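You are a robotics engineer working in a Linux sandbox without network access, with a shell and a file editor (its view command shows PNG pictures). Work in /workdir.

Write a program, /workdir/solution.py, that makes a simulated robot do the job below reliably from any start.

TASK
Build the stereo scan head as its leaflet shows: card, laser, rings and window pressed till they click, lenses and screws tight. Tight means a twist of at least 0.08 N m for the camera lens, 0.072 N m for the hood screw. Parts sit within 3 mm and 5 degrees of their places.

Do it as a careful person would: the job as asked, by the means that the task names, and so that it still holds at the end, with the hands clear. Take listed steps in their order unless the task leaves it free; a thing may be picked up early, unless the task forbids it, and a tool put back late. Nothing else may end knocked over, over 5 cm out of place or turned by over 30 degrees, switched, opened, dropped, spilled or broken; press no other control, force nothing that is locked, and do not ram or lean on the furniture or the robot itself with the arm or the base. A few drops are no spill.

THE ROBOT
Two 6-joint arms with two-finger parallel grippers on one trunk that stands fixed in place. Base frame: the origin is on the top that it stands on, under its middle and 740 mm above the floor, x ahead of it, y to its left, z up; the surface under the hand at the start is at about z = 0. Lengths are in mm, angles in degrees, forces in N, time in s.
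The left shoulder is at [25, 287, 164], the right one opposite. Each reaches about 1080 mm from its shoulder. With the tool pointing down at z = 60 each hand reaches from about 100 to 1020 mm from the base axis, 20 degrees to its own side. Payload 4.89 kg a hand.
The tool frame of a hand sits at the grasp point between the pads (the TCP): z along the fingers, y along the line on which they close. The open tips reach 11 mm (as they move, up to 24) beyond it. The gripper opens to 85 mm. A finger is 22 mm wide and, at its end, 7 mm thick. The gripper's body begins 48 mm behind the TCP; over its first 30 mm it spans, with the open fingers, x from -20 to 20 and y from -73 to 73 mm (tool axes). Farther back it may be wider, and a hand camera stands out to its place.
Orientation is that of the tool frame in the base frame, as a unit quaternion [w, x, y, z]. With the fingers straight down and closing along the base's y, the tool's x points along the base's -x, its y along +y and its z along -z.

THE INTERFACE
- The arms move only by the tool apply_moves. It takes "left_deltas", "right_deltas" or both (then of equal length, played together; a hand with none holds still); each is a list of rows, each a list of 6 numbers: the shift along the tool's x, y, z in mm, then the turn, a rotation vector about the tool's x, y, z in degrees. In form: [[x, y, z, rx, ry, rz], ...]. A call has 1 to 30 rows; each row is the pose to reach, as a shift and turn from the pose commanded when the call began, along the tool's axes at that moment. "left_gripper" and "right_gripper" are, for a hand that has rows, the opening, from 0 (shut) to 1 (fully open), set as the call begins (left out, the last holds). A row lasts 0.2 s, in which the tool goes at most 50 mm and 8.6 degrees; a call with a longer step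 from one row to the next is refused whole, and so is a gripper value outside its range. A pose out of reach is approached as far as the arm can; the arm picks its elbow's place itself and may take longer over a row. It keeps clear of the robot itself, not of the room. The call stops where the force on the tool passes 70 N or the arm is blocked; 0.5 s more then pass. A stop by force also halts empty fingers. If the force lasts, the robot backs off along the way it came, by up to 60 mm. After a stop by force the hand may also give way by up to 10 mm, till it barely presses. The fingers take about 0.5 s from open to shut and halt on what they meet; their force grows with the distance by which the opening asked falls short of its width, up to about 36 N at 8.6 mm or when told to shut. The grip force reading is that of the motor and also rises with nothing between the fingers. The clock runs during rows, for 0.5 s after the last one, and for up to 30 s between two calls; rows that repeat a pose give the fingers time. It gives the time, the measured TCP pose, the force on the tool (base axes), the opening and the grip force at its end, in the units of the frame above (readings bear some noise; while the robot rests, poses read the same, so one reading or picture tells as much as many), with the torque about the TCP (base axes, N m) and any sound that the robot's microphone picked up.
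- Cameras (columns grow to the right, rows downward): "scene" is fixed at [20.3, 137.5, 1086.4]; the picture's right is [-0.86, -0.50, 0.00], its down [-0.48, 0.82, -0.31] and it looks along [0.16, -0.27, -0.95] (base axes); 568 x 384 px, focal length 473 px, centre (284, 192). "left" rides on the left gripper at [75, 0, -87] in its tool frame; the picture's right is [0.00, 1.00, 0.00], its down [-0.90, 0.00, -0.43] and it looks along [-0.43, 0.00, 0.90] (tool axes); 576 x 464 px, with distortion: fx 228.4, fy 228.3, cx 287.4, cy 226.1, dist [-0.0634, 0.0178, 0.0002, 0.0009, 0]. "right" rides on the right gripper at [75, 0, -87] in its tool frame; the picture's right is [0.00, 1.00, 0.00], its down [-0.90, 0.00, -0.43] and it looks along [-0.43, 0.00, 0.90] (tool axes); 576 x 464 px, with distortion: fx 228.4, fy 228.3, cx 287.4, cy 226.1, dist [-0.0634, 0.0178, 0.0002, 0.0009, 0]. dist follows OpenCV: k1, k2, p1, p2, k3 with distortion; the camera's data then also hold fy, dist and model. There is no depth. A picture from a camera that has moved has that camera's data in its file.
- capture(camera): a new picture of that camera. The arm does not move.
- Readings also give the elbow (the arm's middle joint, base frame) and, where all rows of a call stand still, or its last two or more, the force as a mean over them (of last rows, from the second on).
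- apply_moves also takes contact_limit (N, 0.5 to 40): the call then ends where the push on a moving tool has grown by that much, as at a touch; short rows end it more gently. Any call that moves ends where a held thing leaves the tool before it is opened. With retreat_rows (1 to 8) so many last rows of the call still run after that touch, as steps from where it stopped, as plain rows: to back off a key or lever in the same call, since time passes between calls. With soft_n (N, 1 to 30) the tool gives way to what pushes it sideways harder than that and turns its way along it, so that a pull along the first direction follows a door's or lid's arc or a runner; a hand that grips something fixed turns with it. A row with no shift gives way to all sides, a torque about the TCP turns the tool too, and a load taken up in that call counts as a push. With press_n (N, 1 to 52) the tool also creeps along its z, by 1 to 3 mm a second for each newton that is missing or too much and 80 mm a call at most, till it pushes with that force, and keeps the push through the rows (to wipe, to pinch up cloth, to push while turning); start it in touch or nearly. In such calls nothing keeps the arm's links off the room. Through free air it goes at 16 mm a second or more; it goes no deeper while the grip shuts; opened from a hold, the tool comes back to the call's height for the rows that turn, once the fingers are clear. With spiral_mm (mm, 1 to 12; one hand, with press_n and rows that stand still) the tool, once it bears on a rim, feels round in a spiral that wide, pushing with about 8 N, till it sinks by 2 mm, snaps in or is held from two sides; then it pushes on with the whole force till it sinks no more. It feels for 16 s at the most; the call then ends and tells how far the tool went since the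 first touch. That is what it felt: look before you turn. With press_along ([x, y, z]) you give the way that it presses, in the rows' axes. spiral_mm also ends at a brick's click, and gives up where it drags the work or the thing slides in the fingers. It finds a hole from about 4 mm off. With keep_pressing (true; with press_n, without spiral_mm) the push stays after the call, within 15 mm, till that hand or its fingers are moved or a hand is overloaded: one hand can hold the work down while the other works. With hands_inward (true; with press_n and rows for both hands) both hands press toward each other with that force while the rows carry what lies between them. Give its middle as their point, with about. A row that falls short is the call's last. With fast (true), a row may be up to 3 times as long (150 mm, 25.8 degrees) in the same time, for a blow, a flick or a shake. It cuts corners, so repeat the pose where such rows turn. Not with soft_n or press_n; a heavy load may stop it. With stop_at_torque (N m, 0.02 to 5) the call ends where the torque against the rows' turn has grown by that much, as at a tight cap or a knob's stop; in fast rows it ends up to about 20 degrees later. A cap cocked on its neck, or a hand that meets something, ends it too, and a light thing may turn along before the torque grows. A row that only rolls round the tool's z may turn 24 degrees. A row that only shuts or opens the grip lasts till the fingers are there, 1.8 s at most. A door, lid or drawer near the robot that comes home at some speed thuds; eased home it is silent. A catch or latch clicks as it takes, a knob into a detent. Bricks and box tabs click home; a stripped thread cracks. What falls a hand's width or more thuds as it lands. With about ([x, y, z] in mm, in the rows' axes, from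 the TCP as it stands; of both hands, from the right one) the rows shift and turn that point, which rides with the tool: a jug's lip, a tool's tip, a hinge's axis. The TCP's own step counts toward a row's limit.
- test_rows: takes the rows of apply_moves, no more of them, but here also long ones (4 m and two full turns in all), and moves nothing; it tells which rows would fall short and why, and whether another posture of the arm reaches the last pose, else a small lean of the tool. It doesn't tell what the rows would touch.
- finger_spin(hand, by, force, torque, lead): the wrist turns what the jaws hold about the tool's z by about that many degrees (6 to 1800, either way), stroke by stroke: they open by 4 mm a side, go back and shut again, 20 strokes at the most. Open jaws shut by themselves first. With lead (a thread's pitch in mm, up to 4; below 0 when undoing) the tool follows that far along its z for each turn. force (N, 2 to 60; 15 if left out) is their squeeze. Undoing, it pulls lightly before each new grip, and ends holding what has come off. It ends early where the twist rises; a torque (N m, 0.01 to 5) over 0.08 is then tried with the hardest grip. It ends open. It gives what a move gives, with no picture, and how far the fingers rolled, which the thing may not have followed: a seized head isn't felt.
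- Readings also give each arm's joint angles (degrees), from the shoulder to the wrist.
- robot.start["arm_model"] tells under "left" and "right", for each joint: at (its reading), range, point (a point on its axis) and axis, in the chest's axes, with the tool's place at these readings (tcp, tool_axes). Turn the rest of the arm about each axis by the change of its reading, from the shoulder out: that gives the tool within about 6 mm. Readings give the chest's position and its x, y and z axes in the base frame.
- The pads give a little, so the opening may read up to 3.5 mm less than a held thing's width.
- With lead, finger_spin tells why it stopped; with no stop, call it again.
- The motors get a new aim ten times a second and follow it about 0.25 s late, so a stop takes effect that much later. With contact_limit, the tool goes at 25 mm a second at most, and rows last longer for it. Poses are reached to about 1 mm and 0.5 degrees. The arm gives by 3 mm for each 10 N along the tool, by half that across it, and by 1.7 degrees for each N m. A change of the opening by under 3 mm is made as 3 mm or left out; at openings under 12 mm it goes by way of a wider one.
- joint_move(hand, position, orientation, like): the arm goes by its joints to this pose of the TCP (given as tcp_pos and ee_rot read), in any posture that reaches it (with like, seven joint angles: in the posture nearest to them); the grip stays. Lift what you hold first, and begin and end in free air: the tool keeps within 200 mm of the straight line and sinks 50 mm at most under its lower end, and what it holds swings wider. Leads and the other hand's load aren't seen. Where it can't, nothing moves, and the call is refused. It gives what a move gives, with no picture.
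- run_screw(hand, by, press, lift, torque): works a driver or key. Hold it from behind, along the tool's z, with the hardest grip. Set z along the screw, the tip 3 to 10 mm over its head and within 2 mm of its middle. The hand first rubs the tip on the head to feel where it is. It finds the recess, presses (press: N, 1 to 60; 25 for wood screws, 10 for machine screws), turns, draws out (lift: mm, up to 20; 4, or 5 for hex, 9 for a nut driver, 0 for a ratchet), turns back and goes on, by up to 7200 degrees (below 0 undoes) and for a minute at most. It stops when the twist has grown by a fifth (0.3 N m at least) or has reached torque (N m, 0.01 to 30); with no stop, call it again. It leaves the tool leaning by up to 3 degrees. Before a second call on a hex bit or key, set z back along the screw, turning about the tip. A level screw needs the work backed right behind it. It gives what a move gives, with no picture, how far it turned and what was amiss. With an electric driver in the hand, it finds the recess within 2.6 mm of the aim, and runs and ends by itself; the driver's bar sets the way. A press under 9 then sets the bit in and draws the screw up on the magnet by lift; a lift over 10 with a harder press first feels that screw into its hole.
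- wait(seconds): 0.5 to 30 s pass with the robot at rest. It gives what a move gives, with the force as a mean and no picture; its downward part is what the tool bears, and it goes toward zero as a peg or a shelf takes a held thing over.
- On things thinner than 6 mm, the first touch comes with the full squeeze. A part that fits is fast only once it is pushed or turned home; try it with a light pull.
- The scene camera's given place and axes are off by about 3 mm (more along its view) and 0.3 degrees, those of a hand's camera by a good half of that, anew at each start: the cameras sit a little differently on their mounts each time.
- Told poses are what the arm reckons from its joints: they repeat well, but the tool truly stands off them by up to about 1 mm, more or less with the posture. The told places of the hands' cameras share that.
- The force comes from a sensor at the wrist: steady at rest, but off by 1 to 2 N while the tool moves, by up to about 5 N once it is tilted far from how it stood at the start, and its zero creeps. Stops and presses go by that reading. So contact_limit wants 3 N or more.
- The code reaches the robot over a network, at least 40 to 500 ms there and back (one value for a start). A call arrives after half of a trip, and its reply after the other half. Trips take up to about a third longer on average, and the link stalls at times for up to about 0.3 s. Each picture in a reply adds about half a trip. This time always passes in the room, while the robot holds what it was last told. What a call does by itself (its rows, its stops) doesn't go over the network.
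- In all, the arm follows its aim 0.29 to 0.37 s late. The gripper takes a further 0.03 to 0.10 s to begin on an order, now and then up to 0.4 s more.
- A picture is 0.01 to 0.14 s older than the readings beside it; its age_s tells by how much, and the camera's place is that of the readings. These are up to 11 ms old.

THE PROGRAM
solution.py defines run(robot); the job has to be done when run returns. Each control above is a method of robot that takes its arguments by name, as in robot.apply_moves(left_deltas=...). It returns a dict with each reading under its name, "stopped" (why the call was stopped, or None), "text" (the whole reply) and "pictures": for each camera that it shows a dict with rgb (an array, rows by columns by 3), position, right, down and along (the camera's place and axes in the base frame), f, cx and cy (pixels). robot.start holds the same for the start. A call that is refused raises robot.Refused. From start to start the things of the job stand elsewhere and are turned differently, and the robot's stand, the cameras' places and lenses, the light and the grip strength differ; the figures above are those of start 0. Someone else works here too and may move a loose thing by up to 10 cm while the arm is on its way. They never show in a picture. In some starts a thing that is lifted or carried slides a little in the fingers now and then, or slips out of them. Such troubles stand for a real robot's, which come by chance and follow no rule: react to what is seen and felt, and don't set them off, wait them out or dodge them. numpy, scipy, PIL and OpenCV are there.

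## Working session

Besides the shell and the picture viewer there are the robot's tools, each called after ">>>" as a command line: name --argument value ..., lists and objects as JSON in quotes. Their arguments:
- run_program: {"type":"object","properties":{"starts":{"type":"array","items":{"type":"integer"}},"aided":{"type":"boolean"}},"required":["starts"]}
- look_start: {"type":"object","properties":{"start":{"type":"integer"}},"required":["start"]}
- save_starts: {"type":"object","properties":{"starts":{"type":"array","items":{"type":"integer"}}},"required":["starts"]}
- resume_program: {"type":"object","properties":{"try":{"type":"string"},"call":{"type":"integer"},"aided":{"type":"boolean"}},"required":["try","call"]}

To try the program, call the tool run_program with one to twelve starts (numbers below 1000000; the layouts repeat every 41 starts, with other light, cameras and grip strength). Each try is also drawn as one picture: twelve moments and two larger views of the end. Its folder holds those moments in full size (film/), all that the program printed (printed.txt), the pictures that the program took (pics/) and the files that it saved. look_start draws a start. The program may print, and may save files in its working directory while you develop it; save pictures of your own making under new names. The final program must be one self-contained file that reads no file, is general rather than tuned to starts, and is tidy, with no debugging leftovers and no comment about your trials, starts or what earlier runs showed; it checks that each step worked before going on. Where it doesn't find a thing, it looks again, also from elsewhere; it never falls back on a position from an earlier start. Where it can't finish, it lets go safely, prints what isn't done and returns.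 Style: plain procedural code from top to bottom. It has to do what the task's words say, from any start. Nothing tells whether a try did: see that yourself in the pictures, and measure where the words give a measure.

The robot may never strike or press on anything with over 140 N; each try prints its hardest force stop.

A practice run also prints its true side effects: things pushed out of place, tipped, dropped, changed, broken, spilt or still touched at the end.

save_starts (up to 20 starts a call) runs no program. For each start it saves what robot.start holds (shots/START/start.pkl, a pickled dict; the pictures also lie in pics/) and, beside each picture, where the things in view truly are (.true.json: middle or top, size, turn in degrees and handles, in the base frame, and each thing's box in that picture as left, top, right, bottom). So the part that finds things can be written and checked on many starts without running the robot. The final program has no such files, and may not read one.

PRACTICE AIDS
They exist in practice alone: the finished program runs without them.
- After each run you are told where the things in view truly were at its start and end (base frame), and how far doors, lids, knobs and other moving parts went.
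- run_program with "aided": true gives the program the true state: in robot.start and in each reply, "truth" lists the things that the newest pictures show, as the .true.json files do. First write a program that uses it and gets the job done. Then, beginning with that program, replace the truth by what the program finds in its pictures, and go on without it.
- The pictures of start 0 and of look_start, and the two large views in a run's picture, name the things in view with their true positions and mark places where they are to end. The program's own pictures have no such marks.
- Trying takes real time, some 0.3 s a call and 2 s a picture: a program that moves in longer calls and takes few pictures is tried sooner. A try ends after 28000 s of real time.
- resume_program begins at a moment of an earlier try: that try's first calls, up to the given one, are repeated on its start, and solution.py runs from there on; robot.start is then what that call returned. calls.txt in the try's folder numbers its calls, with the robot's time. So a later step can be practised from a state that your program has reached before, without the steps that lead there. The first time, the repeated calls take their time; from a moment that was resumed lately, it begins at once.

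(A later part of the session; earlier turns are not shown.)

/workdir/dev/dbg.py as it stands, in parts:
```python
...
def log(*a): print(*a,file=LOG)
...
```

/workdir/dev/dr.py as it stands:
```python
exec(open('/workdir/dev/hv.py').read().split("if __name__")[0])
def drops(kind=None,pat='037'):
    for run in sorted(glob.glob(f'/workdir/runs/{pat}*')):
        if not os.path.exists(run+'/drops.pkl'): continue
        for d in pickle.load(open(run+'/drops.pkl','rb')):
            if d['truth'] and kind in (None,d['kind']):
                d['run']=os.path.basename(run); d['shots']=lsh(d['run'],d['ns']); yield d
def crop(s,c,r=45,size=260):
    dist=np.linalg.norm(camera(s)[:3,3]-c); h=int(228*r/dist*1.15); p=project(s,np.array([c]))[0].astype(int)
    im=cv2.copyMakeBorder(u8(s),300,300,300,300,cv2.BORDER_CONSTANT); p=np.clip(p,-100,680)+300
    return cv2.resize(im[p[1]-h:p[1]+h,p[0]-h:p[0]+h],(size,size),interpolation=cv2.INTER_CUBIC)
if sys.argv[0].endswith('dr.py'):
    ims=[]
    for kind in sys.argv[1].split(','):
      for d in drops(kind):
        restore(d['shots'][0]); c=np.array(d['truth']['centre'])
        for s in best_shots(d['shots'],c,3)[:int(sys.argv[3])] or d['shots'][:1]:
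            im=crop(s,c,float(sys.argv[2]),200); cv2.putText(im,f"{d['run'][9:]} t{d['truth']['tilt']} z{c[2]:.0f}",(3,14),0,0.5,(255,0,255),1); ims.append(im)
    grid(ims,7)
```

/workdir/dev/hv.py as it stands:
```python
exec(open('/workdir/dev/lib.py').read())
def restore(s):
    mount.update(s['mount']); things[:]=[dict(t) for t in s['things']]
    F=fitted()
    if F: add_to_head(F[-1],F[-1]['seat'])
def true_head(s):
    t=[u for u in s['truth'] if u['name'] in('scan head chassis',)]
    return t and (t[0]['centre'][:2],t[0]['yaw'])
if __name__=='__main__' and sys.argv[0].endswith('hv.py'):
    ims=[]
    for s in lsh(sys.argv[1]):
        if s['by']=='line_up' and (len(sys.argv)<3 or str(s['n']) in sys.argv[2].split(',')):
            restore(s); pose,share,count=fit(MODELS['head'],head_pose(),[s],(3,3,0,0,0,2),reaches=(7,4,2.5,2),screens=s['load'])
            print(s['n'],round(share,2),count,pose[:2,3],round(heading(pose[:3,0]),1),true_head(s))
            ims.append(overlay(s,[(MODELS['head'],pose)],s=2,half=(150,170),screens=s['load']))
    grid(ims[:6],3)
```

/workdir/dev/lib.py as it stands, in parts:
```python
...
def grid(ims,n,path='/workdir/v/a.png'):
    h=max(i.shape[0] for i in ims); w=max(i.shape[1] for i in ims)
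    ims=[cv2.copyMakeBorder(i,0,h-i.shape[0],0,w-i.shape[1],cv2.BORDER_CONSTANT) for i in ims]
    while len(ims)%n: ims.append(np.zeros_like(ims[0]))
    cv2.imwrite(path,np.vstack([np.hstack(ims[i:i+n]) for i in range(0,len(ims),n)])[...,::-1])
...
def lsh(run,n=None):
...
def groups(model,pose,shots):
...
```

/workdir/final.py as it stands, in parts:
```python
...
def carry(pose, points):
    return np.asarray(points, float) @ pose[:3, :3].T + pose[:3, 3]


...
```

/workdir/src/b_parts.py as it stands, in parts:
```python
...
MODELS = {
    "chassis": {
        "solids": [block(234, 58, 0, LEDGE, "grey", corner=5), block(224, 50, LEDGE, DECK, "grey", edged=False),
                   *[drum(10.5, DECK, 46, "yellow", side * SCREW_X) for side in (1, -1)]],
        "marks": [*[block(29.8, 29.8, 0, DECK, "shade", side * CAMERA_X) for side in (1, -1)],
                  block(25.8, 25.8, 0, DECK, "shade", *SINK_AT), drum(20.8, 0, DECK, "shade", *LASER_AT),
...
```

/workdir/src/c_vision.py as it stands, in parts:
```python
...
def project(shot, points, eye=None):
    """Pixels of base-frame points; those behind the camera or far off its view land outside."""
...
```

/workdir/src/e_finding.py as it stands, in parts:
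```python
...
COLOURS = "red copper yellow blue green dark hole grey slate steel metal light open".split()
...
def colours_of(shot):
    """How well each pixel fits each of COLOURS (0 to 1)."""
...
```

```bash
cd /workdir; awk '/===== 8 screw/{p=1} p' runs/042_start41/log.txt | grep -E '^  >|snap|STOP' | cut -c1-170 | head -50; grep -n "found screw" runs/042_start41/log.txt | head -4; cat dev/show.py dev/ck.py; ls runs/042_start41
```

```text
  > way screw left 30.1 False 20 0.0
#392 snap left by approach
  > close screw [0.45 0.36 0.42 0.37 0.36 0.2 ] 0.43 [ 0.16  1.3   1.51  0.36  0.   -0.04]
#396 snap left by look_round
#398 snap left by look_round
#401 snap left by look_round
  > found screw 0.55 [  21.8  -251.69    1.98] [ 0.29 -0.95  0.11] False [0. 0.]
  > way screw left 30.21 False 20 0.0
#404 snap left by approach
  > close screw [0.4  0.35 0.39 0.28 0.24 0.15] 0.44 [ 0.3  -1.45  2.74 -2.56  0.    0.28]
#408 snap left by look_round
#410 snap left by look_round
#413 snap left by look_round
  > found screw 0.5 [ 256.59 -495.45    1.98] [-0.73  0.67  0.11] False [0. 0.]
  > way screw right 8.03 False 20 20.0
#418 snap right by approach
  > close screw [0.08 0.15 0.43 0.39 0.38 0.37 0.34 0.25 0.2  0.11 0.07] 0.5 [  2.09   3.92  19.24 -44.56   0.     4.84]
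#422 snap right by look_round
#424 snap right by look_round
#426 snap right by look_round
  > found screw 0.54 [ 184.51 -539.34    1.98] [0.97 0.23 0.11] False [0. 0.]
  > way screw right 6.63 rough 43.52 20.55
#431 snap right by approach
  > close screw [0.11 0.15 0.37 0.36 0.36 0.35 0.34 0.29 0.29 0.25 0.22 0.06] 0.45 [  4.93 -18.7   45.42 169.15   0.   -18.38]
#434 snap right by look_round
#436 snap right by look_round
#438 snap right by look_round
  > found screw 0.55 [ 205.12 -539.41    1.98] [0.98 0.18 0.11] False [0. 0.]
  > way screw right -6.43 rough 52.53 28.07
#441 snap right by approach
  > close screw [0.22 0.24 0.61 0.61 0.59 0.56 0.56 0.55 0.51 0.44 0.42 0.38 0.37 0.37 0.33 0.28 0.28 0.26 0.25 0.24 0.23 0.23 0.22 0.09 0.  ] 0.54 [  2.11 -25.87  19.47 
  > way screw right -6.91 rough 51.91 26.0
#445 snap right by approach
  > close screw [0.09 0.04 0.46 0.27] 0.45 [ 1.14  1.16 10.48 68.52  0.   -7.44]
#448 snap right by look_round
#450 snap right by look_round
#452 snap right by look_round
  > found screw 0.62 [ 487.47 -779.12    1.98] [-0.8   0.59  0.11] False [0. 0.]
  > way screw right 30.29 False 20 0.0
#455 snap right by approach
  > close screw [0.12 0.07] 0.21 [-0.22 -1.41 -2.06  1.18  0.   -0.13]
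#458 snap right by look_round
#460 snap right by look_round
#462 snap right by look_round
  > found screw 0.56 [ 492.4  -939.59    1.98] [-0.48  0.87  0.11] False [0. 0.]
  > way screw right 32.63 False 25 45.0
#465 snap right by approach
  > close screw [0.   0.06] 0.18 [0. 0. 0. 0. 0. 0.]
#468 snap right by look_round
#470 snap right by look_round
94:  > found screw 0.85 [  20.51 -253.2     1.98] [ 0.3  -0.95  0.11] False [0. 0.]
95:  > found screw 0.8 [173.73 -78.64   1.98] [-0.22  0.97  0.11] False [0. 0.]
528:  > found screw 0.55 [  21.8  -251.69    1.98] [ 0.29 -0.95  0.11] False [0. 0.]
543:  > found screw 0.5 [ 256.59 -495.45    1.98] [-0.73  0.67  0.11] False [0. 0.]
"""show.py RUN n1,n2,.. [scale] : snaps with believed things overlaid"""
exec(open('/workdir/dev/hv.py').read().split("if __name__")[0])
ims=[]; sc=float(sys.argv[3]) if len(sys.argv)>3 else 1
for s in lsh(sys.argv[1],[int(x) for x in sys.argv[2].split(',')]):
    restore(s); im=cv2.resize(u8(s)[:380],None,fx=sc,fy=sc,interpolation=cv2.INTER_CUBIC)
    for t in things:
        if len(sys.argv)>4 and t['kind'] not in sys.argv[4]: continue
        e=visible_edges(MODELS[t['kind']],t['pose'],s,spacing=3)
        for p in (project(s,carry(t['pose'],e[:,:3])) if len(e) else []): cv2.circle(im,tuple((((p+0.5)*sc-0.5)*16).astype(int)),10,(255,0,255),-1,cv2.LINE_AA,4)
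    cv2.putText(im,f"{s['n']} {s['hand']} {s['by']}",(5,18),0,0.55,(255,0,0),2); ims.append(im)
grid(ims,min(len(ims),2 if sc>=1 else 3))
"""ck.py RUN kind [n0 n1]: crops of the approach/near shots round a kind, with truth and twins' mottling"""
exec(open('/workdir/dev/dr.py').read().split("if sys.argv")[0])
NAMES={'copper heat sink':'sink','camera module':'module','circuit card':'card','laser module':'laser','camera lens':'lens','lamp ring':'ring','laser window':'window','hood screw':'screw','scan head hood':'hood'}
kind=sys.argv[2]; lo,hi=(int(sys.argv[3]),int(sys.argv[4])) if len(sys.argv)>4 else (0,9999); R=float(sys.argv[5]) if len(sys.argv)>5 else 32; ims=[]
for s in lsh(sys.argv[1]):
    if not lo<=s['n']<=hi or s['by']=='survey': continue
    restore(s); tr=s['truth']; tr=tr['things'] if isinstance(tr,dict) else tr or []
    L=[t for t in things if t['kind']==kind and t['state']=='loose']
    if not L: continue
    t=min(L,key=lambda t:np.linalg.norm(t['pose'][:3,3]-s['tool'][:3,3])); c=carry(t['pose'],middle_of(MODELS[kind]))
    U=[u for u in tr if NAMES.get(u['name'])==kind]; u=min(U,key=lambda u:np.linalg.norm(c-u['centre'])) if U else None
    if u: c=np.array(u['centre'],float)
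    if not in_view(s,c[None])[0] or np.linalg.norm(camera(s)[:3,3]-c)>260: continue
    im=crop(s,c,R,190); cv2.putText(im,f"{s['n']} {s['by'][:4]} b{angle_between(t['pose'][:3,2],UP):.0f} t{u and u['tilt']}",(3,14),0,0.45,(255,0,255),1); ims.append(im)
grid(ims[:28],7)
calls.txt
film
film.png
log.txt
pics
printed.txt
sh
solution.py
state_0.pkl
state_1.pkl
state_2.pkl
state_3.pkl
state_4.pkl
state_5.pkl
state_6.pkl
state_7.pkl
state_8.pkl
```

```bash
cd /workdir; python3 dev/show.py runs/042_start41 392,396,398,404 1.3 screw
```

```text
Traceback (most recent call last):
  File "/workdir/dev/show.py", line 4, in <module>
    for s in lsh(sys.argv[1],[int(x) for x in sys.argv[2].split(',')]):
             ~~~^^^^^^^^^^^^^^^^^^^^^^^^^^^^^^^^^^^^^^^^^^^^^^^^^^^^^^
  File "<string>", line 38, in lsh
IndexError: list index out of range
```

View /workdir/v/a.png

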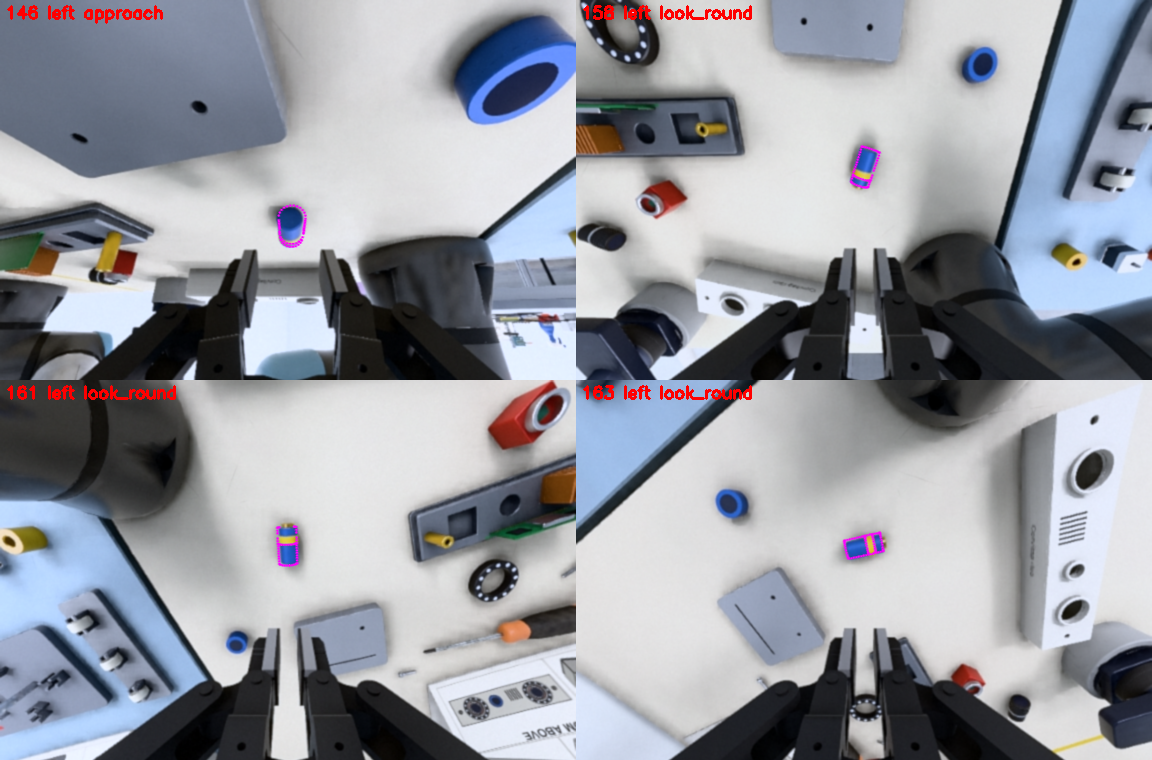

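```bash
cd /workdir; cat dev/lib.py dev/hv.py dev/off.py; ls runs/042_start41/sh | head -100 | tr '\n' ' '
```

```text
import glob,pickle,json,sys,os,time
for _f in sorted(glob.glob('/workdir/src/*.py')): exec(compile(open(_f).read(),_f,'exec'))
np.set_printoptions(precision=2, suppress=True, linewidth=170)
def grid(ims,n,path='/workdir/v/a.png'):
    h=max(i.shape[0] for i in ims); w=max(i.shape[1] for i in ims)
    ims=[cv2.copyMakeBorder(i,0,h-i.shape[0],0,w-i.shape[1],cv2.BORDER_CONSTANT) for i in ims]
    while len(ims)%n: ims.append(np.zeros_like(ims[0]))
    cv2.imwrite(path,np.vstack([np.hstack(ims[i:i+n]) for i in range(0,len(ims),n)])[...,::-1])
def u8(shot): return np.clip(shot['layers'][...,:3]/4096*225,0,255).astype(np.uint8)
def overlay(shot,items,s=3,half=None,at=None,screens=()):
    pts=[]
    for model,pose in items:
        e=visible_edges(model,pose,shot,screens)
        if len(e): pts.append(project(shot,carry(pose,e[:,:3])))
    im=u8(shot); H,W=im.shape[:2]
    al=np.vstack(pts) if pts else np.array([[W/2,H/2]])
    if at is not None: al=project(shot,np.atleast_2d(at))
    if half is None: lo=np.maximum(al.min(0)-12,0).astype(int); hi=np.minimum(al.max(0)+12,(W,H)).astype(int)
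    else:
        c=np.clip((al.min(0)+al.max(0))/2,half,np.array((W,H))-half); lo=(c-half).astype(int); hi=lo+2*np.array(half)
    im=cv2.resize(im[lo[1]:hi[1],lo[0]:hi[0]],None,fx=s,fy=s,interpolation=cv2.INTER_CUBIC)
    for k,P in enumerate(pts):
        for p in P: cv2.circle(im,tuple((((p-lo+0.5)*s-0.5)*16).astype(int)),16,[(255,0,255),(0,255,0),(0,255,255)][k%3],-1,cv2.LINE_AA,4)
    return im
def rect(shot,T,xr,yr,s,tick=10):
    xs=np.arange(xr[0],xr[1],1/s); ys=np.arange(yr[1],yr[0],-1/s)
    X=np.stack(np.broadcast_arrays(xs[None,:],ys[:,None],0.),-1)
    uv=project(shot,carry(T,X)).astype(np.float32)
    im=cv2.remap(u8(shot),uv[...,0],uv[...,1],cv2.INTER_CUBIC)
    if tick:
        for x in range(-600,600,tick):
            for y in range(-600,600,tick):
                if xr[0]<=x<xr[1] and yr[0]<y<=yr[1]: cv2.circle(im,(int((x-xr[0])*s),int((yr[1]-y)*s)),3 if (x%50==0 and y%50==0) else 1,(255,0,255),-1)
    return im
def oldshots(run):
    return [dict(develop(s['pic'],s['hand'],frame(*s['pose']),85),tag=s['tag']) for s in pickle.load(open(f'/workdir/runs/{run}/shots.pkl','rb'))]
def lsh(run,n=None):
    run=f'/workdir/runs/{run}' if os.path.isdir(f'/workdir/runs/{run}') else sorted(glob.glob(f'/workdir/runs/{run}*'))[-1]
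    out=[]
    for f in sorted(glob.glob(run+'/sh/*.pkl')):
        if n is not None and int(f[-8:-4]) not in n: continue
        s=pickle.load(open(f,'rb')); out.append(s)
        if 'rgb' in s:
            rgb=s.pop('rgb').astype(np.float32); s['layers']=np.int16(4096*np.dstack([rgb,(rgb[...,2]-rgb[...,:2].mean(2))/(rgb.mean(2)+0.1)])); s.pop('colours',0); s.pop('unhidden',0)
    return out
def groups(model,pose,shots):
    marks=swatches(model); colour,group=marks[:,6].astype(int),marks[:,7].astype(int); halo=group<0
    P=carry(pose,marks[:,:3]); N=marks[:,3:6]@pose[:3,:3].T; F=np.zeros(len(P)); W=np.zeros(len(P))
    for s in shots:
        facing=(unit(camera(s)[:3,3]-P)*N).sum(-1); px=project(s,P)[None]
        w=np.where(halo,ramp(np.abs(facing),0.45,0.25),ramp(facing,0.15,0.6))*sample(unhidden(s),px)[0]
        f=np.array([sample(colours_of(s)[c],px[:,i:i+1])[0,0] for i,c in enumerate(colour)])
        f[halo]=(1-f[halo])*(0.5+0.5*sample(colours_of(s)[-1],px)[0][halo]); F+=w*f; W+=w
    return ' '.join(f"{g}:{COLOURS[colour[group==g][0]]}{F[group==g].sum()/W[group==g].sum():.2f}/{W[group==g].sum()/len(shots):.0f}" for g in np.unique(group) if W[group==g].sum()>0.5)
exec(open('/workdir/dev/lib.py').read())
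def restore(s):
    mount.update(s['mount']); things[:]=[dict(t) for t in s['things']]
    F=fitted()
    if F: add_to_head(F[-1],F[-1]['seat'])
def true_head(s):
    t=[u for u in s['truth'] if u['name'] in('scan head chassis',)]
    return t and (t[0]['centre'][:2],t[0]['yaw'])
if __name__=='__main__' and sys.argv[0].endswith('hv.py'):
    ims=[]
    for s in lsh(sys.argv[1]):
        if s['by']=='line_up' and (len(sys.argv)<3 or str(s['n']) in sys.argv[2].split(',')):
            restore(s); pose,share,count=fit(MODELS['head'],head_pose(),[s],(3,3,0,0,0,2),reaches=(7,4,2.5,2),screens=s['load'])
            print(s['n'],round(share,2),count,pose[:2,3],round(heading(pose[:3,0]),1),true_head(s))
            ims.append(overlay(s,[(MODELS['head'],pose)],s=2,half=(150,170),screens=s['load']))
    grid(ims[:6],3)
"""offline: load a saved state"""
exec(open('/workdir/dev/lib.py').read())
def note(*a): print('  >',*[np.round(x,2) if isinstance(x,(float,np.floating,np.ndarray)) else x for x in a])
def put(h,T,w=40):
    q=solve_arm(h,T) if T.ndim==2 else T; T=place_arm(h,q)[0][0]
    x,y,z,ww=Rotation.from_matrix(T[:3,:3]).as_quat(); now.update({h+'_tcp_pos':T[:3,3],h+'_ee_rot':[ww,x,y,z],h+'_joint angles':np.insert(q,2,0),h+'_width':w}); aim[h]=T
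def state(run,tag):
    d=pickle.load(open(sorted(glob.glob(f'/workdir/runs/{run}*'),key=len)[0]+f'/state_{tag}.pkl','rb')); things[:]=d['things']; mount.update(d['mount']); bench.update(d['bench'])
    for h in HANDS: held[h]=None if d['held'][h] is None else things[d['held'][h]]; put(h,d['aim'][h] if solve_arm(h,d['aim'][h]) is not None else PARKS[0])
    if fitted(): add_to_head(fitted()[-1],fitted()[-1]['seat'])
def why(hand,pose,width,skip=()):
    q=solve_arm(hand,pose)
    if q is None: return 'no ik'
    c,r,l=arm_balls(hand,q,width); pad=r+np.where(np.arange(len(r))<l,6,np.clip(r-8,0,4)); out={}
    for t in standing(*skip): out[t['kind']]=min(out.get(t['kind'],999),min((distance_to(s,carry(inverse(t['pose']),c[0,3:]))-pad[3:]).min() for s in MODELS[t['kind']]['solids']))
    d=clutter_distance(c[0,3:])-pad[3:]; out['clutter@'+str(c[0,3+d.argmin()].round())]=d.min(); out['total']=room(hand,[pose],width,skip=skip)
    return q.round(),[(k,round(v,1)) for k,v in sorted(out.items(),key=lambda kv:kv[1])[:3]]
0005.pkl 0007.pkl 0009.pkl 0011.pkl 0013.pkl 0015.pkl 0017.pkl 0019.pkl 0021.pkl 0023.pkl 0025.pkl 0027.pkl 0029.pkl 0031.pkl 0035.pkl 0037.pkl 0039.pkl 0041.pkl 0043.pkl 0045.pkl 0047.pkl 0049.pkl 0051.pkl 0053.pkl 0055.pkl 0057.pkl 0060.pkl 0062.pkl 0064.pkl 0066.pkl 0070.pkl 0072.pkl 0074.pkl 0076.pkl 0079.pkl 0083.pkl 0090.pkl 0105.pkl 0108.pkl 0115.pkl 0126.pkl 0129.pkl 0148.pkl 0166.pkl 0169.pkl 0176.pkl 0189.pkl 0195.pkl 0208.pkl 0215.pkl 0231.pkl 0234.pkl 0241.pkl 0255.pkl 0258.pkl 0276.pkl 0285.pkl 0388.pkl 0392.pkl 0396.pkl 0398.pkl 0401.pkl 0404.pkl 0408.pkl 0410.pkl 0413.pkl 0418.pkl 0422.pkl 0424.pkl 0426.pkl 0431.pkl 0434.pkl 0436.pkl 0438.pkl 0441.pkl 0445.pkl 0448.pkl 0450.pkl 0452.pkl 0455.pkl 0458.pkl 0460.pkl 0462.pkl 0465.pkl 0468.pkl 0470.pkl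 0472.pkl 0475.pkl 0478.pkl 0480.pkl 0482.pkl 0485.pkl 0488.pkl 0491.pkl 0494.pkl 0500.pkl 0505.pkl 0508.pkl 0511.pkl 0516.pkl 
```

```bash
cd /workdir; python3 dev/show.py 042_start41 392,396,398,404 1.3 screw
```

```text
(no output)
```

View /workdir/v/a.png

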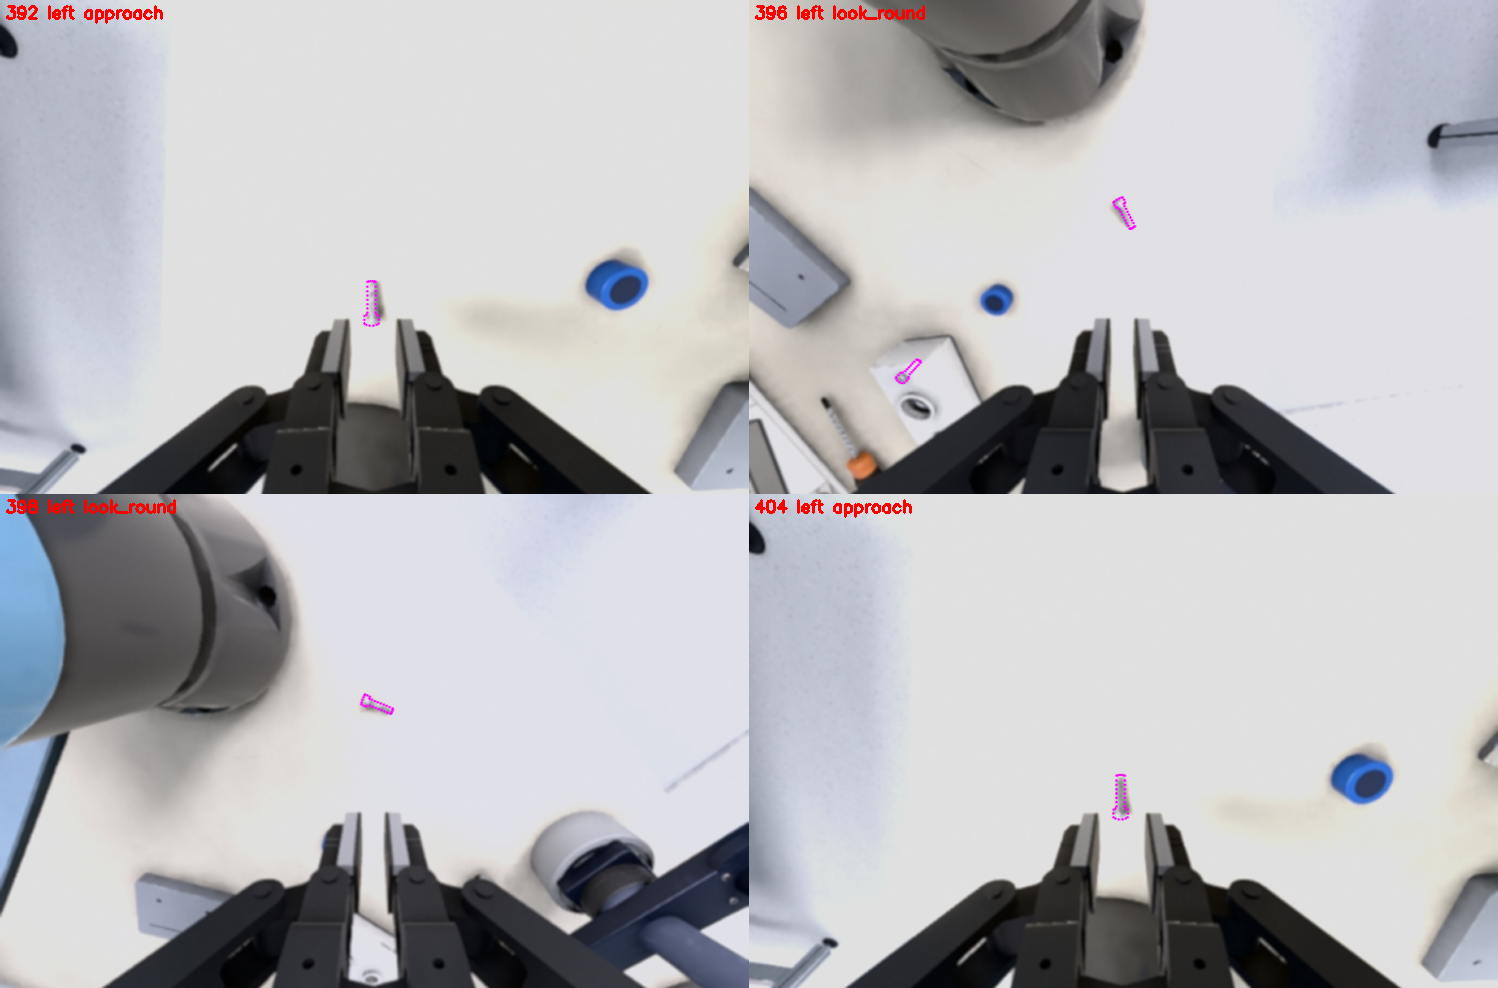

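```bash
cd /workdir; ls runs/042_start41/pics | head -5;  ls runs/042_start41/pics | wc -l; cat > dev/t1.py <<'E'
exec(open('/workdir/dev/hv.py').read().split("if __name__")[0])
ims=[]
for s in lsh('042_start41',[258,392,396,398,401,404]):
    restore(s)
    t=min([t for t in things if t['kind']=='screw'],key=lambda t:np.linalg.norm(t['pose'][:3,3]-s['tool'][:3,3]))
    p=project(s,carry(t['pose'],[(0,0,13)]))[0].astype(int)
    L=s['layers'][p[1]-30:p[1]+30,p[0]-30:p[0]+30]/4096
    c=colours_of(s)[COLOURS.index('steel')][p[1]-30:p[1]+30,p[0]-30:p[0]+30]
    print(s['n'],L[2,2],L[30,30],L[30,32],groups(MODELS['screw'],t['pose'],[s]))
    a=[np.uint8(np.clip(L[...,:3]*225,0,255)),np.uint8(np.clip(128+L[...,[3,3,3]]*1000,0,255)),np.dstack([c]*3)]
    ims.append(np.vstack([cv2.resize(x,None,fx=4,fy=4,interpolation=cv2.INTER_NEAREST) for x in a]))
grid(ims,6)
E
python3 dev/t1.py
```

```text
000_left.json
000_left.png
000_right.json
000_right.png
000_scene.json
510
258 [ 0.92  0.91  0.89 -0.02] [0.49 0.51 0.54 0.07] [0.65 0.67 0.75 0.11] -6:steel0.89/11 -5:steel1.00/13 -3:steel1.00/5 -2:steel1.00/11 0:steel0.75/19 1:steel0.68/14
392 [1. 1. 1. 0.] [0.92 0.92 0.95 0.03] [0.76 0.77 0.81 0.05] -6:steel0.97/11 -5:steel1.00/11 -3:steel1.00/6 -2:steel1.00/12 0:steel0.27/19 1:steel0.19/13
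396 [1.   1.   1.01 0.01] [0.81 0.8  0.83 0.02] [ 0.97  0.96  0.95 -0.02] -6:steel0.94/15 -5:steel1.00/12 -3:steel1.00/21 -2:steel1.00/12 0:steel0.24/19 1:steel0.36/15
398 [1.   1.   1.03 0.03] [0.9  0.9  0.96 0.06] [0.94 0.92 0.97 0.03] -6:steel0.94/16 -5:steel1.00/13 -3:steel1.00/21 -2:steel1.00/12 0:steel0.37/19 1:steel0.31/12
401 [ 1.  1.  1. -0.] [0.93 0.92 0.95 0.02] [ 0.98  0.96  0.95 -0.02] -6:steel0.93/14 -5:steel1.00/13 -3:steel1.00/20 -2:steel1.00/13 0:steel0.26/19 1:steel0.28/14
404 [1. 1. 1. 0.] [0.65 0.66 0.68 0.04] [ 0.7   0.69  0.68 -0.01] -6:steel0.97/11 -5:steel1.00/11 -3:steel1.00/6 -2:steel1.00/12 0:steel0.17/19 1:steel0.28/14
```

View /workdir/v/a.png

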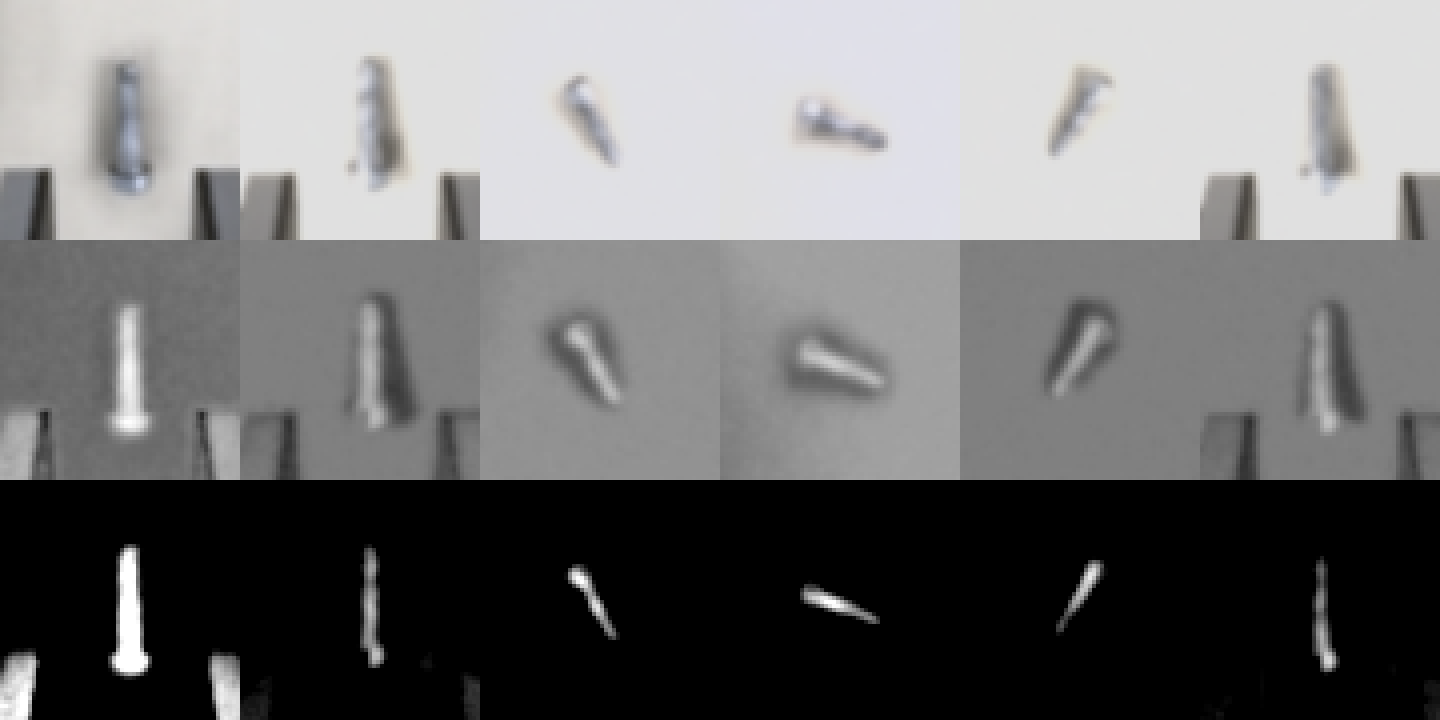

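```bash
cd /workdir; ls runs/042_start41/pics | sed -n '100,150p' | tr '\n' ' '; cat > dev/t2.py <<'E'
import glob,cv2,numpy as np,sys
np.set_printoptions(precision=2,suppress=True,linewidth=170)
for d in sorted(glob.glob('/workdir/runs/04[12]_*')+glob.glob('/workdir/runs/039_*')):
    for h in('left','right'):
        fs=sorted(glob.glob(d+f'/pics/*_{h}.png'))[:70]; W=[];C=[]
        for f in fs:
            im=cv2.imread(f)[:250:3,::3,::-1].reshape(-1,3).astype(float); t=im[im.sum(1)>=np.percentile(im.sum(1),60)]
            W.append(np.median(t,0)); C.append((im.max(1)>=250).mean())
        if fs: W=np.array(W); print(d[-12:],h,len(fs),np.median(W,0),'max',W.max(0),'clip',np.percentile(C,[50,80,100]))
E
python3 dev/t2.py
```

```text
220_left.png 227_right.json 227_right.png 241_right.json 241_right.png 249_right.json 249_right.png 266_right.json 266_right.png 269_right.json 269_right.png 276_right.json 276_right.png 292_right.json 292_right.png 295_right.json 295_right.png 314_left.json 314_left.png 324_left.json 324_left.png 433_left.json 433_left.png 437_left.json 437_left.png 442_left.json 442_left.png 444_left.json 444_left.png 447_left.json 447_left.png 450_left.json 450_left.png 454_left.json 454_left.png 456_left.json 456_left.png 460_left.json 460_left.png 465_right.json 465_right.png 469_right.json 469_right.png 471_right.json 471_right.png 473_right.json 473_right.png 479_right.json 479_right.png 482_right.json 482_right.png /039_start44 left 36 [248.5 243.  218. ] max [255. 255. 255.] clip [0.19 0.4  0.72]
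/039_start44 right 45 [188. 182. 170.] max [214. 207. 191.] clip [0. 0. 0.]
/039_start49 left 57 [251. 241. 226.] max [255. 255. 246.] clip [0.23 0.44 0.68]
/039_start49 right 26 [220. 210. 198.] max [240. 234. 229.] clip [0.   0.01 0.16]
/039_start52 left 70 [253. 244. 230.] max [255. 255. 253.] clip [0.3 0.5 0.7]
/039_start52 right 59 [219. 216. 207.] max [240. 240. 238.] clip [0.   0.   0.08]
/039_start53 left 51 [255. 255. 255.] max [255. 255. 255.] clip [0.42 0.55 0.75]
/039_start53 right 70 [243. 236. 224.] max [255. 255. 254.] clip [0.11 0.3  0.58]
/039_start55 left 29 [227. 219. 207.] max [249. 241. 226.] clip [0.   0.   0.18]
/039_start55 right 67 [214. 204. 200.] max [241. 230. 233.] clip [0.   0.   0.18]
/039_start56 left 47 [242. 228. 211.] max [255. 254. 243.] clip [0.05 0.25 0.43]
/039_start56 right 48 [254.5 251.  235.5] max [255. 255. 255.] clip [0.32 0.47 0.76]
/039_start57 left 39 [212. 201. 187.] max [237. 225. 207.] clip [0. 0. 0.]
/039_start57 right 55 [226. 212. 195.] max [255. 252. 233.] clip [0.  0.1 0.4]
/039_start58 left 57 [241. 235. 219.] max [255. 255. 242.] clip [0.03 0.26 0.67]
/039_start58 right 31 [241. 235. 226.] max [253. 252. 244.] clip [0.09 0.23 0.36]
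/039_start59 left 43 [253. 242. 229.] max [255. 255. 255.] clip [0.33 0.58 0.8 ]
/039_start59 right 43 [239. 232. 214.] max [255. 255. 252.] clip [0.01 0.15 0.65]
/039_start60 left 70 [232.5 223.5 215. ] max [251. 243. 246.] clip [0.   0.06 0.22]
/039_start60 right 70 [254.  243.  228.5] max [255. 255. 254.] clip [0.33 0.43 0.55]
/041_start10 left 41 [222. 226. 218.] max [244. 245. 237.] clip [0.   0.02 0.1 ]
/041_start10 right 30 [229.  213.5 204. ] max [253. 235. 223.] clip [0.   0.09 0.28]
/041_start14 left 56 [221.5 221.5 211.5] max [255. 255. 251.] clip [0.   0.01 0.65]
/041_start14 right 54 [215. 216. 209.] max [236. 236. 240.] clip [0.   0.01 0.18]
/041_start15 left 70 [250.5 239.  219. ] max [255. 255. 251.] clip [0.22 0.42 0.68]
/041_start15 right 70 [224. 221. 210.] max [248. 244. 233.] clip [0.   0.02 0.21]
/041_start16 left 33 [249. 236. 215.] max [255. 251. 246.] clip [0.18 0.28 0.52]
/041_start16 right 43 [223. 217. 205.] max [254. 254. 254.] clip [0.   0.02 0.32]
/041_start18 left 34 [235.5 231.  222. ] max [255. 255. 253.] clip [0.   0.23 0.57]
/041_start18 right 27 [208. 200. 190.] max [233. 225. 216.] clip [0.   0.   0.01]
s/041_start2 left 21 [240. 222. 207.] max [255. 253. 245.] clip [0.1  0.2  0.51]
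s/041_start2 right 32 [227.5 220.5 214. ] max [252. 245. 243.] clip [0.01 0.05 0.28]
s/041_start4 left 53 [226. 240. 238.] max [253. 255. 255.] clip [0.09 0.26 0.75]
s/041_start4 right 61 [237. 233. 225.] max [255. 254. 253.] clip [0.08 0.23 0.53]
s/041_start8 left 54 [243.  246.  232.5] max [255. 255. 254.] clip [0.15 0.39 0.67]
s/041_start8 right 51 [242. 232. 220.] max [255. 255. 245.] clip [0.07 0.3  0.58]
042_start101 left 51 [216. 209. 200.] max [248. 240. 230.] clip [0.   0.   0.19]
042_start101 right 35 [220. 211. 198.] max [254. 244. 226.] clip [0.   0.   0.38]
/042_start41 left 70 [255. 255. 255.] max [255. 255. 255.] clip [0.51 0.65 0.93]
/042_start41 right 70 [213.5 213.5 204. ] max [241. 239. 242.] clip [0.   0.03 0.13]
/042_start42 left 70 [252.5 243.5 228. ] max [255. 255. 252.] clip [0.29 0.47 0.71]
/042_start42 right 70 [222.  206.5 193. ] max [252. 234. 225.] clip [0.   0.   0.25]
/042_start43 left 45 [233. 219. 207.] max [253. 243. 228.] clip [0.   0.11 0.34]
/042_start43 right 40 [251.5 236.  218. ] max [255. 255. 251.] clip [0.25 0.37 0.59]
/042_start45 left 39 [239. 245. 233.] max [255. 255. 255.] clip [0.12 0.29 0.52]
/042_start45 right 42 [229.5 230.5 224.5] max [254. 254. 253.] clip [0.01 0.12 0.36]
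/042_start46 left 70 [231. 223. 209.] max [254. 250. 244.] clip [0.   0.02 0.36]
/042_start46 right 70 [204.  196.5 183.5] max [228. 218. 211.] clip [0. 0. 0.]
/042_start47 left 70 [226. 222. 212.] max [255. 253. 241.] clip [0.   0.03 0.41]
/042_start47 right 52 [218.5 214.5 209. ] max [240. 236. 232.] clip [0.   0.   0.08]
/042_start48 left 70 [241.  235.  220.5] max [255. 255. 253.] clip [0.07 0.27 0.65]
/042_start48 right 52 [242. 247. 243.] max [255. 255. 255.] clip [0.24 0.35 0.58]
/042_start50 left 48 [229.5 218.5 207.5] max [254. 244. 233.] clip [0.   0.02 0.33]
/042_start50 right 39 [215. 218. 214.] max [240. 242. 232.] clip [0.   0.01 0.07]
/042_start51 left 41 [231. 224. 215.] max [255. 252. 249.] clip [0.   0.05 0.44]
/042_start51 right 44 [219.  217.5 211. ] max [240. 237. 229.] clip [0.   0.   0.12]
/042_start54 left 70 [255.  255.  250.5] max [255. 255. 255.] clip [0.49 0.64 0.84]
/042_start54 right 70 [237.5 231.  220.5] max [255. 255. 249.] clip [0.   0.17 0.56]
/042_start98 left 37 [236. 229. 209.] max [255. 252. 240.] clip [0.05 0.14 0.47]
/042_start98 right 53 [221. 210. 195.] max [250. 241. 226.] clip [0.   0.02 0.23]
```

```bash
cd /workdir; cat > dev/t3.py <<'E'
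import glob,re,numpy as np,collections
S=collections.defaultdict(list)
for d in sorted(glob.glob('/workdir/runs/042_*')+glob.glob('/workdir/runs/039_*')):
    n=0
    for l in open(d+'/log.txt'):
        if l[0]=='#': n=l.split()[0]
        m=re.match(r'  > close (\w+) \[([^\]]*)',l)
        if m and not(d.endswith('start41') and int(n[1:])>410):
            v=[float(x) for x in m[2].split()]; S[m[1]].append((max(v),d[-11:]+n))
for k,v in S.items():
    v.sort(); print(k,len(v),'median',v[len(v)//2][0],[x for x in v if x[0]<0.66][:24])
E
python3 dev/t3.py
```

```text
chassis 30 median 0.94 []
holder 22 median 0.89 []
card 22 median 0.76 [(0.61, '039_start56#84'), (0.63, '042_start54#101'), (0.64, '042_start45#84')]
sink 32 median 0.88 []
laser 36 median 0.87 [(0.26, '039_start60#188'), (0.37, '042_start46#196'), (0.38, '042_start46#146'), (0.38, '042_start46#182'), (0.39, '042_start46#210'), (0.4, '042_start46#168'), (0.41, '042_start98#140')]
module 49 median 0.84 [(0.01, '039_start52#238'), (0.08, '042_start47#199')]
hood 23 median 0.94 [(0.06, '42_start101#240')]
screw 77 median 0.78 [(0.1, '042_start42#997'), (0.4, '042_start41#404'), (0.42, '042_start54#557'), (0.45, '042_start41#392'), (0.47, '042_start50#392'), (0.54, '042_start43#377'), (0.56, '042_start45#440'), (0.56, '042_start54#576'), (0.59, '042_start50#405'), (0.62, '039_start56#472')]
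lens 43 median 0.86 [(0.01, '042_start54#711'), (0.43, '039_start53#688'), (0.56, '039_start44#585'), (0.58, '042_start54#724'), (0.58, '042_start98#537'), (0.61, '042_start48#775'), (0.64, '042_start48#725')]
ring 36 median 0.79 []
window 22 median 0.91 []
```

```bash
cd /workdir; dev/sm 042_start42 'rose|short|touch' 170 | awk '/===== 7 screw/{p=1} p' | head -150
```

```text
===== 7 screw 286
 > way screw left 33.67 False 20 0.0
 > close screw [0.78 0.74 0.8 0.74 0.56 0.35] 0.92 [ 0.1 0.69 0.88 2.76 -0. -0.3 ]
 > handover [ 0.31 -0.06 0.05 0.06 0.03 0.07]
 > head 1.03 1 366 [ 0.42 1.18 0. 0. 0. -0.32]
 > probe [0. 0.] [0.01 0.37] 18.45
 > probe [0. 0.2] [ 0.46 -0.63] 4.05
 > fitted screw 0.0
 > head 0.7 7 140 [0.47 0.64 0. 0. 0. 0.13]
 > top 4.28
 > top -0.25
 > spin the jaws are shut, and hold nothing [ -0.1 -0.08 -0.1 0.11 0.03 -35.15]
 > spin the jaws are shut, and hold nothing [ -0.1 -0.08 -0.1 0.11 0.03 -35.15]
 > spin the jaws are shut, and hold nothing [ -0.1 -0.08 0. 0.19 0.18 -34.64]
 > spin the jaws are shut, and hold nothing [ -0.1 -0.08 0. 0.19 0.18 -35.15]
 > spin the jaws are shut, and hold nothing [ -0.1 -0.08 0. 0.19 0.18 -35.15]
 > top -4.62
 > tightened screw False -4.36
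 > TROUBLE the screw is not tight
 > head 0.19 1 1273 [ 2.28 0.99 0. 0. 0. -1.54]
 > way screw right 16.05 False 25 45.0
 > close screw [0.86 0.55 0.87 0.6 ] 0.96 [ 0.07 -0.45 0.62 0.33 0. -0.04]
 > head 0.13 7 209 [ 4.42 -0.28 0. 0. 0. -0.77]
 > head 0.88 13 1359 [ 5.02 13.33 0. 0. 0. 5.76]
 > head 0.82 7 215 [ 0.25 1.05 0. 0. 0. -0.34]
 > probe [0. 0.] [-16.28 -0.77] 25.59
 > probe [0. 0.] [-16.29 0.47] 26.29
 > probe [0.6 0. ] [-15.93 -0.74] 25.59
 > probe [-0.6 0. ] [-16.49 1.18] 26.39
 > probe [ 0. -0.6] [-15.74 -0.69] 25.39
 > probe [0. 0.6] [-16.25 0.87] 26.09
 > probe [0.6 0. ] [-16.32 -0.63] 25.69
 > probe [-0.6 0. ] [-16.52 0.67] 26.09
 > probe [ 0. -0.6] [-15.52 -0.72] 25.49
 > probe [0. 0.6] [-17.03 0.41] 26.09
 > probe [-0.8 -0.4] [-16.43 -0.65] 25.59
 > probe [0.8 0.4] [-15.78 1.17] 25.99
 > probe [ 0.8 -0.4] [-15.17 -1.13] 24.79
 > probe [-0.8 0.4] [-16.54 0.63] 26.29
 > probe [ 0. -0.6] [-15.51 -0.57] 24.79
 > probe [0. 0.6] [-16.17 0.05] 25.69
 > probe [-0.8 0.6] [-16.93 1.13] 25.99
 > probe [ 0.8 -0.6] [-15.3 -0.64] 24.79
 > probe [-0.8 -0.6] [-15.4 -0.88] 24.69
 > probe [0.8 0.6] [-15.99 0.92] 25.79
 > TROUBLE the screw does not go in
 > way screw left 32.84 False 25 45.0
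 > close screw [0.67 0.35 0.78 0.45] 0.77 [-0.34 -1.31 -3.14 -0.21 -0. 0.02]
 > head 1.04 1 524 [ 0.13 -1.2 0. 0. 0. 0.43]
 > probe [0. 0.] [13.66 0.27] 21.67
 > probe [0. 0.] [13.74 0.5 ] 22.07
 > probe [0.6 0. ] [13.96 0.25] 21.87
 > probe [-0.6 0. ] [13.66 -1.28] 23.07
 > probe [ 0. -0.6] [13.91 0.22] 21.97
 > probe [0. 0.6] [13.65 0.31] 21.77
 > probe [0.6 0. ] [13.85 0.22] 21.87
 > probe [-0.6 0. ] [13.74 0.82] 22.27
 > probe [ 0. -0.6] [14.29 -1.07] 22.77
 > probe [0. 0.6] [13.42 0.33] 21.67
 > probe [-0.8 -0.4] [13.3 0.07] 21.67
 > probe [0.8 0.4] [13.57 -0.08] 21.77
 > probe [ 0.8 -0.4] [14.98 -0.32] 22.77
 > probe [-0.8 0.4] [13.56 0.18] 21.57
 > probe [ 0. -0.6] [13.65 0.04] 21.67
 > probe [0. 0.6] [13.32 -0.13] 22.27
 > probe [-0.8 0.6] [13.33 0.2 ] 21.77
 > probe [ 0.8 -0.6] [14.52 0.41] 22.37
 > probe [-0.8 -0.6] [13.9 -0.12] 22.47
 > probe [0.8 0.6] [13.86 -0.09] 21.97
 > TROUBLE the screw does not go in
 > head 0.83 13 2070 [-0.08 0.28 0. 0. 0. -0.05]
 > way screw left 17.79 False 25 38.46
 > close screw [0.81] 0.8 [-0.08 0.31 0.07 1.67 0.33 0.37]
 > way screw left 33.92 False 25 45.0
 > close screw [0.67 0.31 0.26] 0.84 [-0.31 1.57 -0.99 0.74 0.2 0.08]
 > head 1.04 1 521 [-0.08 -0.18 0. 0. 0. 0.04]
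 > probe [0. 0.] [15.5 -0.18] 24.68
 > probe [0. 0.] [15.05 0.11] 24.38
 > probe [0.6 0. ] [15.55 0.13] 24.78
 > probe [-0.6 0. ] [14.94 0.07] 24.48
 > probe [ 0. -0.6] [15.07 0.21] 24.38
 > probe [0. 0.6] [15.14 0.18] 24.38
 > probe [0.6 0. ] [17.17 0.6 ] 25.68
 > probe [-0.6 0. ] [14.95 -0.1 ] 24.68
 > probe [ 0. -0.6] [16.25 -1.3 ] 25.98
 > probe [0. 0.6] [15.25 0.63] 25.18
 > probe [-0.8 -0.4] [15.17 0.11] 24.58
 > probe [0.8 0.4] [15.55 0.13] 24.78
 > probe [ 0.8 -0.4] [16.79 -0.25] 25.48
 > probe [-0.8 0.4] [14.99 0.23] 24.38
 > probe [ 0. -0.6] [15.29 -0.13] 24.58
 > probe [0. 0.6] [15.34 -0.26] 24.58
 > probe [-0.8 0.6] [15.72 1.96] 25.88
 > probe [ 0.8 -0.6] [16.79 -1.5 ] 25.88
 > probe [-0.8 -0.6] [15.22 -0.13] 24.48
 > probe [0.8 0.6] [14.89 0.04] 24.28
 > TROUBLE the screw does not go in
 > way screw left 33.93 False 25 45.0
 > close screw [0.69 0.31 0.24] 0.85 [ 0.02 0.37 -1.02 0.78 0.21 0.09]
 > head 1.03 1 520 [ 0.25 0.16 0. 0. 0. -0.01]
 > probe [0. 0.] [14.55 -0.35] 23.46
 > probe [0. 0.] [15.74 -0.31] 24.06
 > probe [0.6 0. ] [15.09 0.71] 23.46
 > probe [-0.6 0. ] [14. -0.51] 22.76
 > probe [ 0. -0.6] [14.12 -0.37] 22.66
 > probe [0. 0.6] [13.87 0.07] 22.36
 > probe [0.6 0. ] [14.15 -0.14] 21.86
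 > probe [-0.6 0. ] [13.6 0.11] 21.66
 > probe [ 0. -0.6] [13.11 -0.49] 20.96
 > probe [0. 0.6] [12.64 0.85] 20.66
 > probe [-0.8 -0.4] [12.67 0.21] 20.66
 > probe [0.8 0.4] [10.1 -0.04] 15.36
 > fitted screw 0.0
 > head 0.69 7 138 [ 0.02 1.09 0. 0. 0. -0.36]
 > top 4.28
 > top 7.65
 > spin the jaws are shut, and hold nothing [ -0.32 -0.37 -0.1 0.07 0.15 -34.76]
 > spin the jaws are shut, and hold nothing [ -0.32 -0.37 0. 0.07 0.15 -35.26]
 > spin the jaws are shut, and hold nothing [ -0.32 -0.37 0. 0.07 0.15 -35.26]
 > spin the jaws are shut, and hold nothing [ -0.32 -0.37 0. 0.07 0.15 -34.76]
 > spin the jaws are shut, and hold nothing [ -0.32 -0.37 0. 0.07 0.15 -34.76]
 > top -0.42
 > tightened screw False -8.06
 > TROUBLE the screw is not tight
 > head 0.94 1 1348 [-0.05 -0.45 0. 0. 0. 0.17]
 > TROUBLE there is no room to take the screw
 > head 0.86 13 2576 [-0.03 -0.04 0. 0. 0. -0.07]
 > head 0.9 1 2501 [-0.24 -0.57 0. 0. 0. 0.31]
 > head 0.92 1 2007 [ 0.39 0.32 0. 0. 0. -0.4 ]
 > way screw right 8.46 False 20 38.41
 > close screw [0.1] 0.22 [ 0.4 0. -0.24 0.02 -0.08 0.04]
 > cpu 516.8 real 2429.73
```

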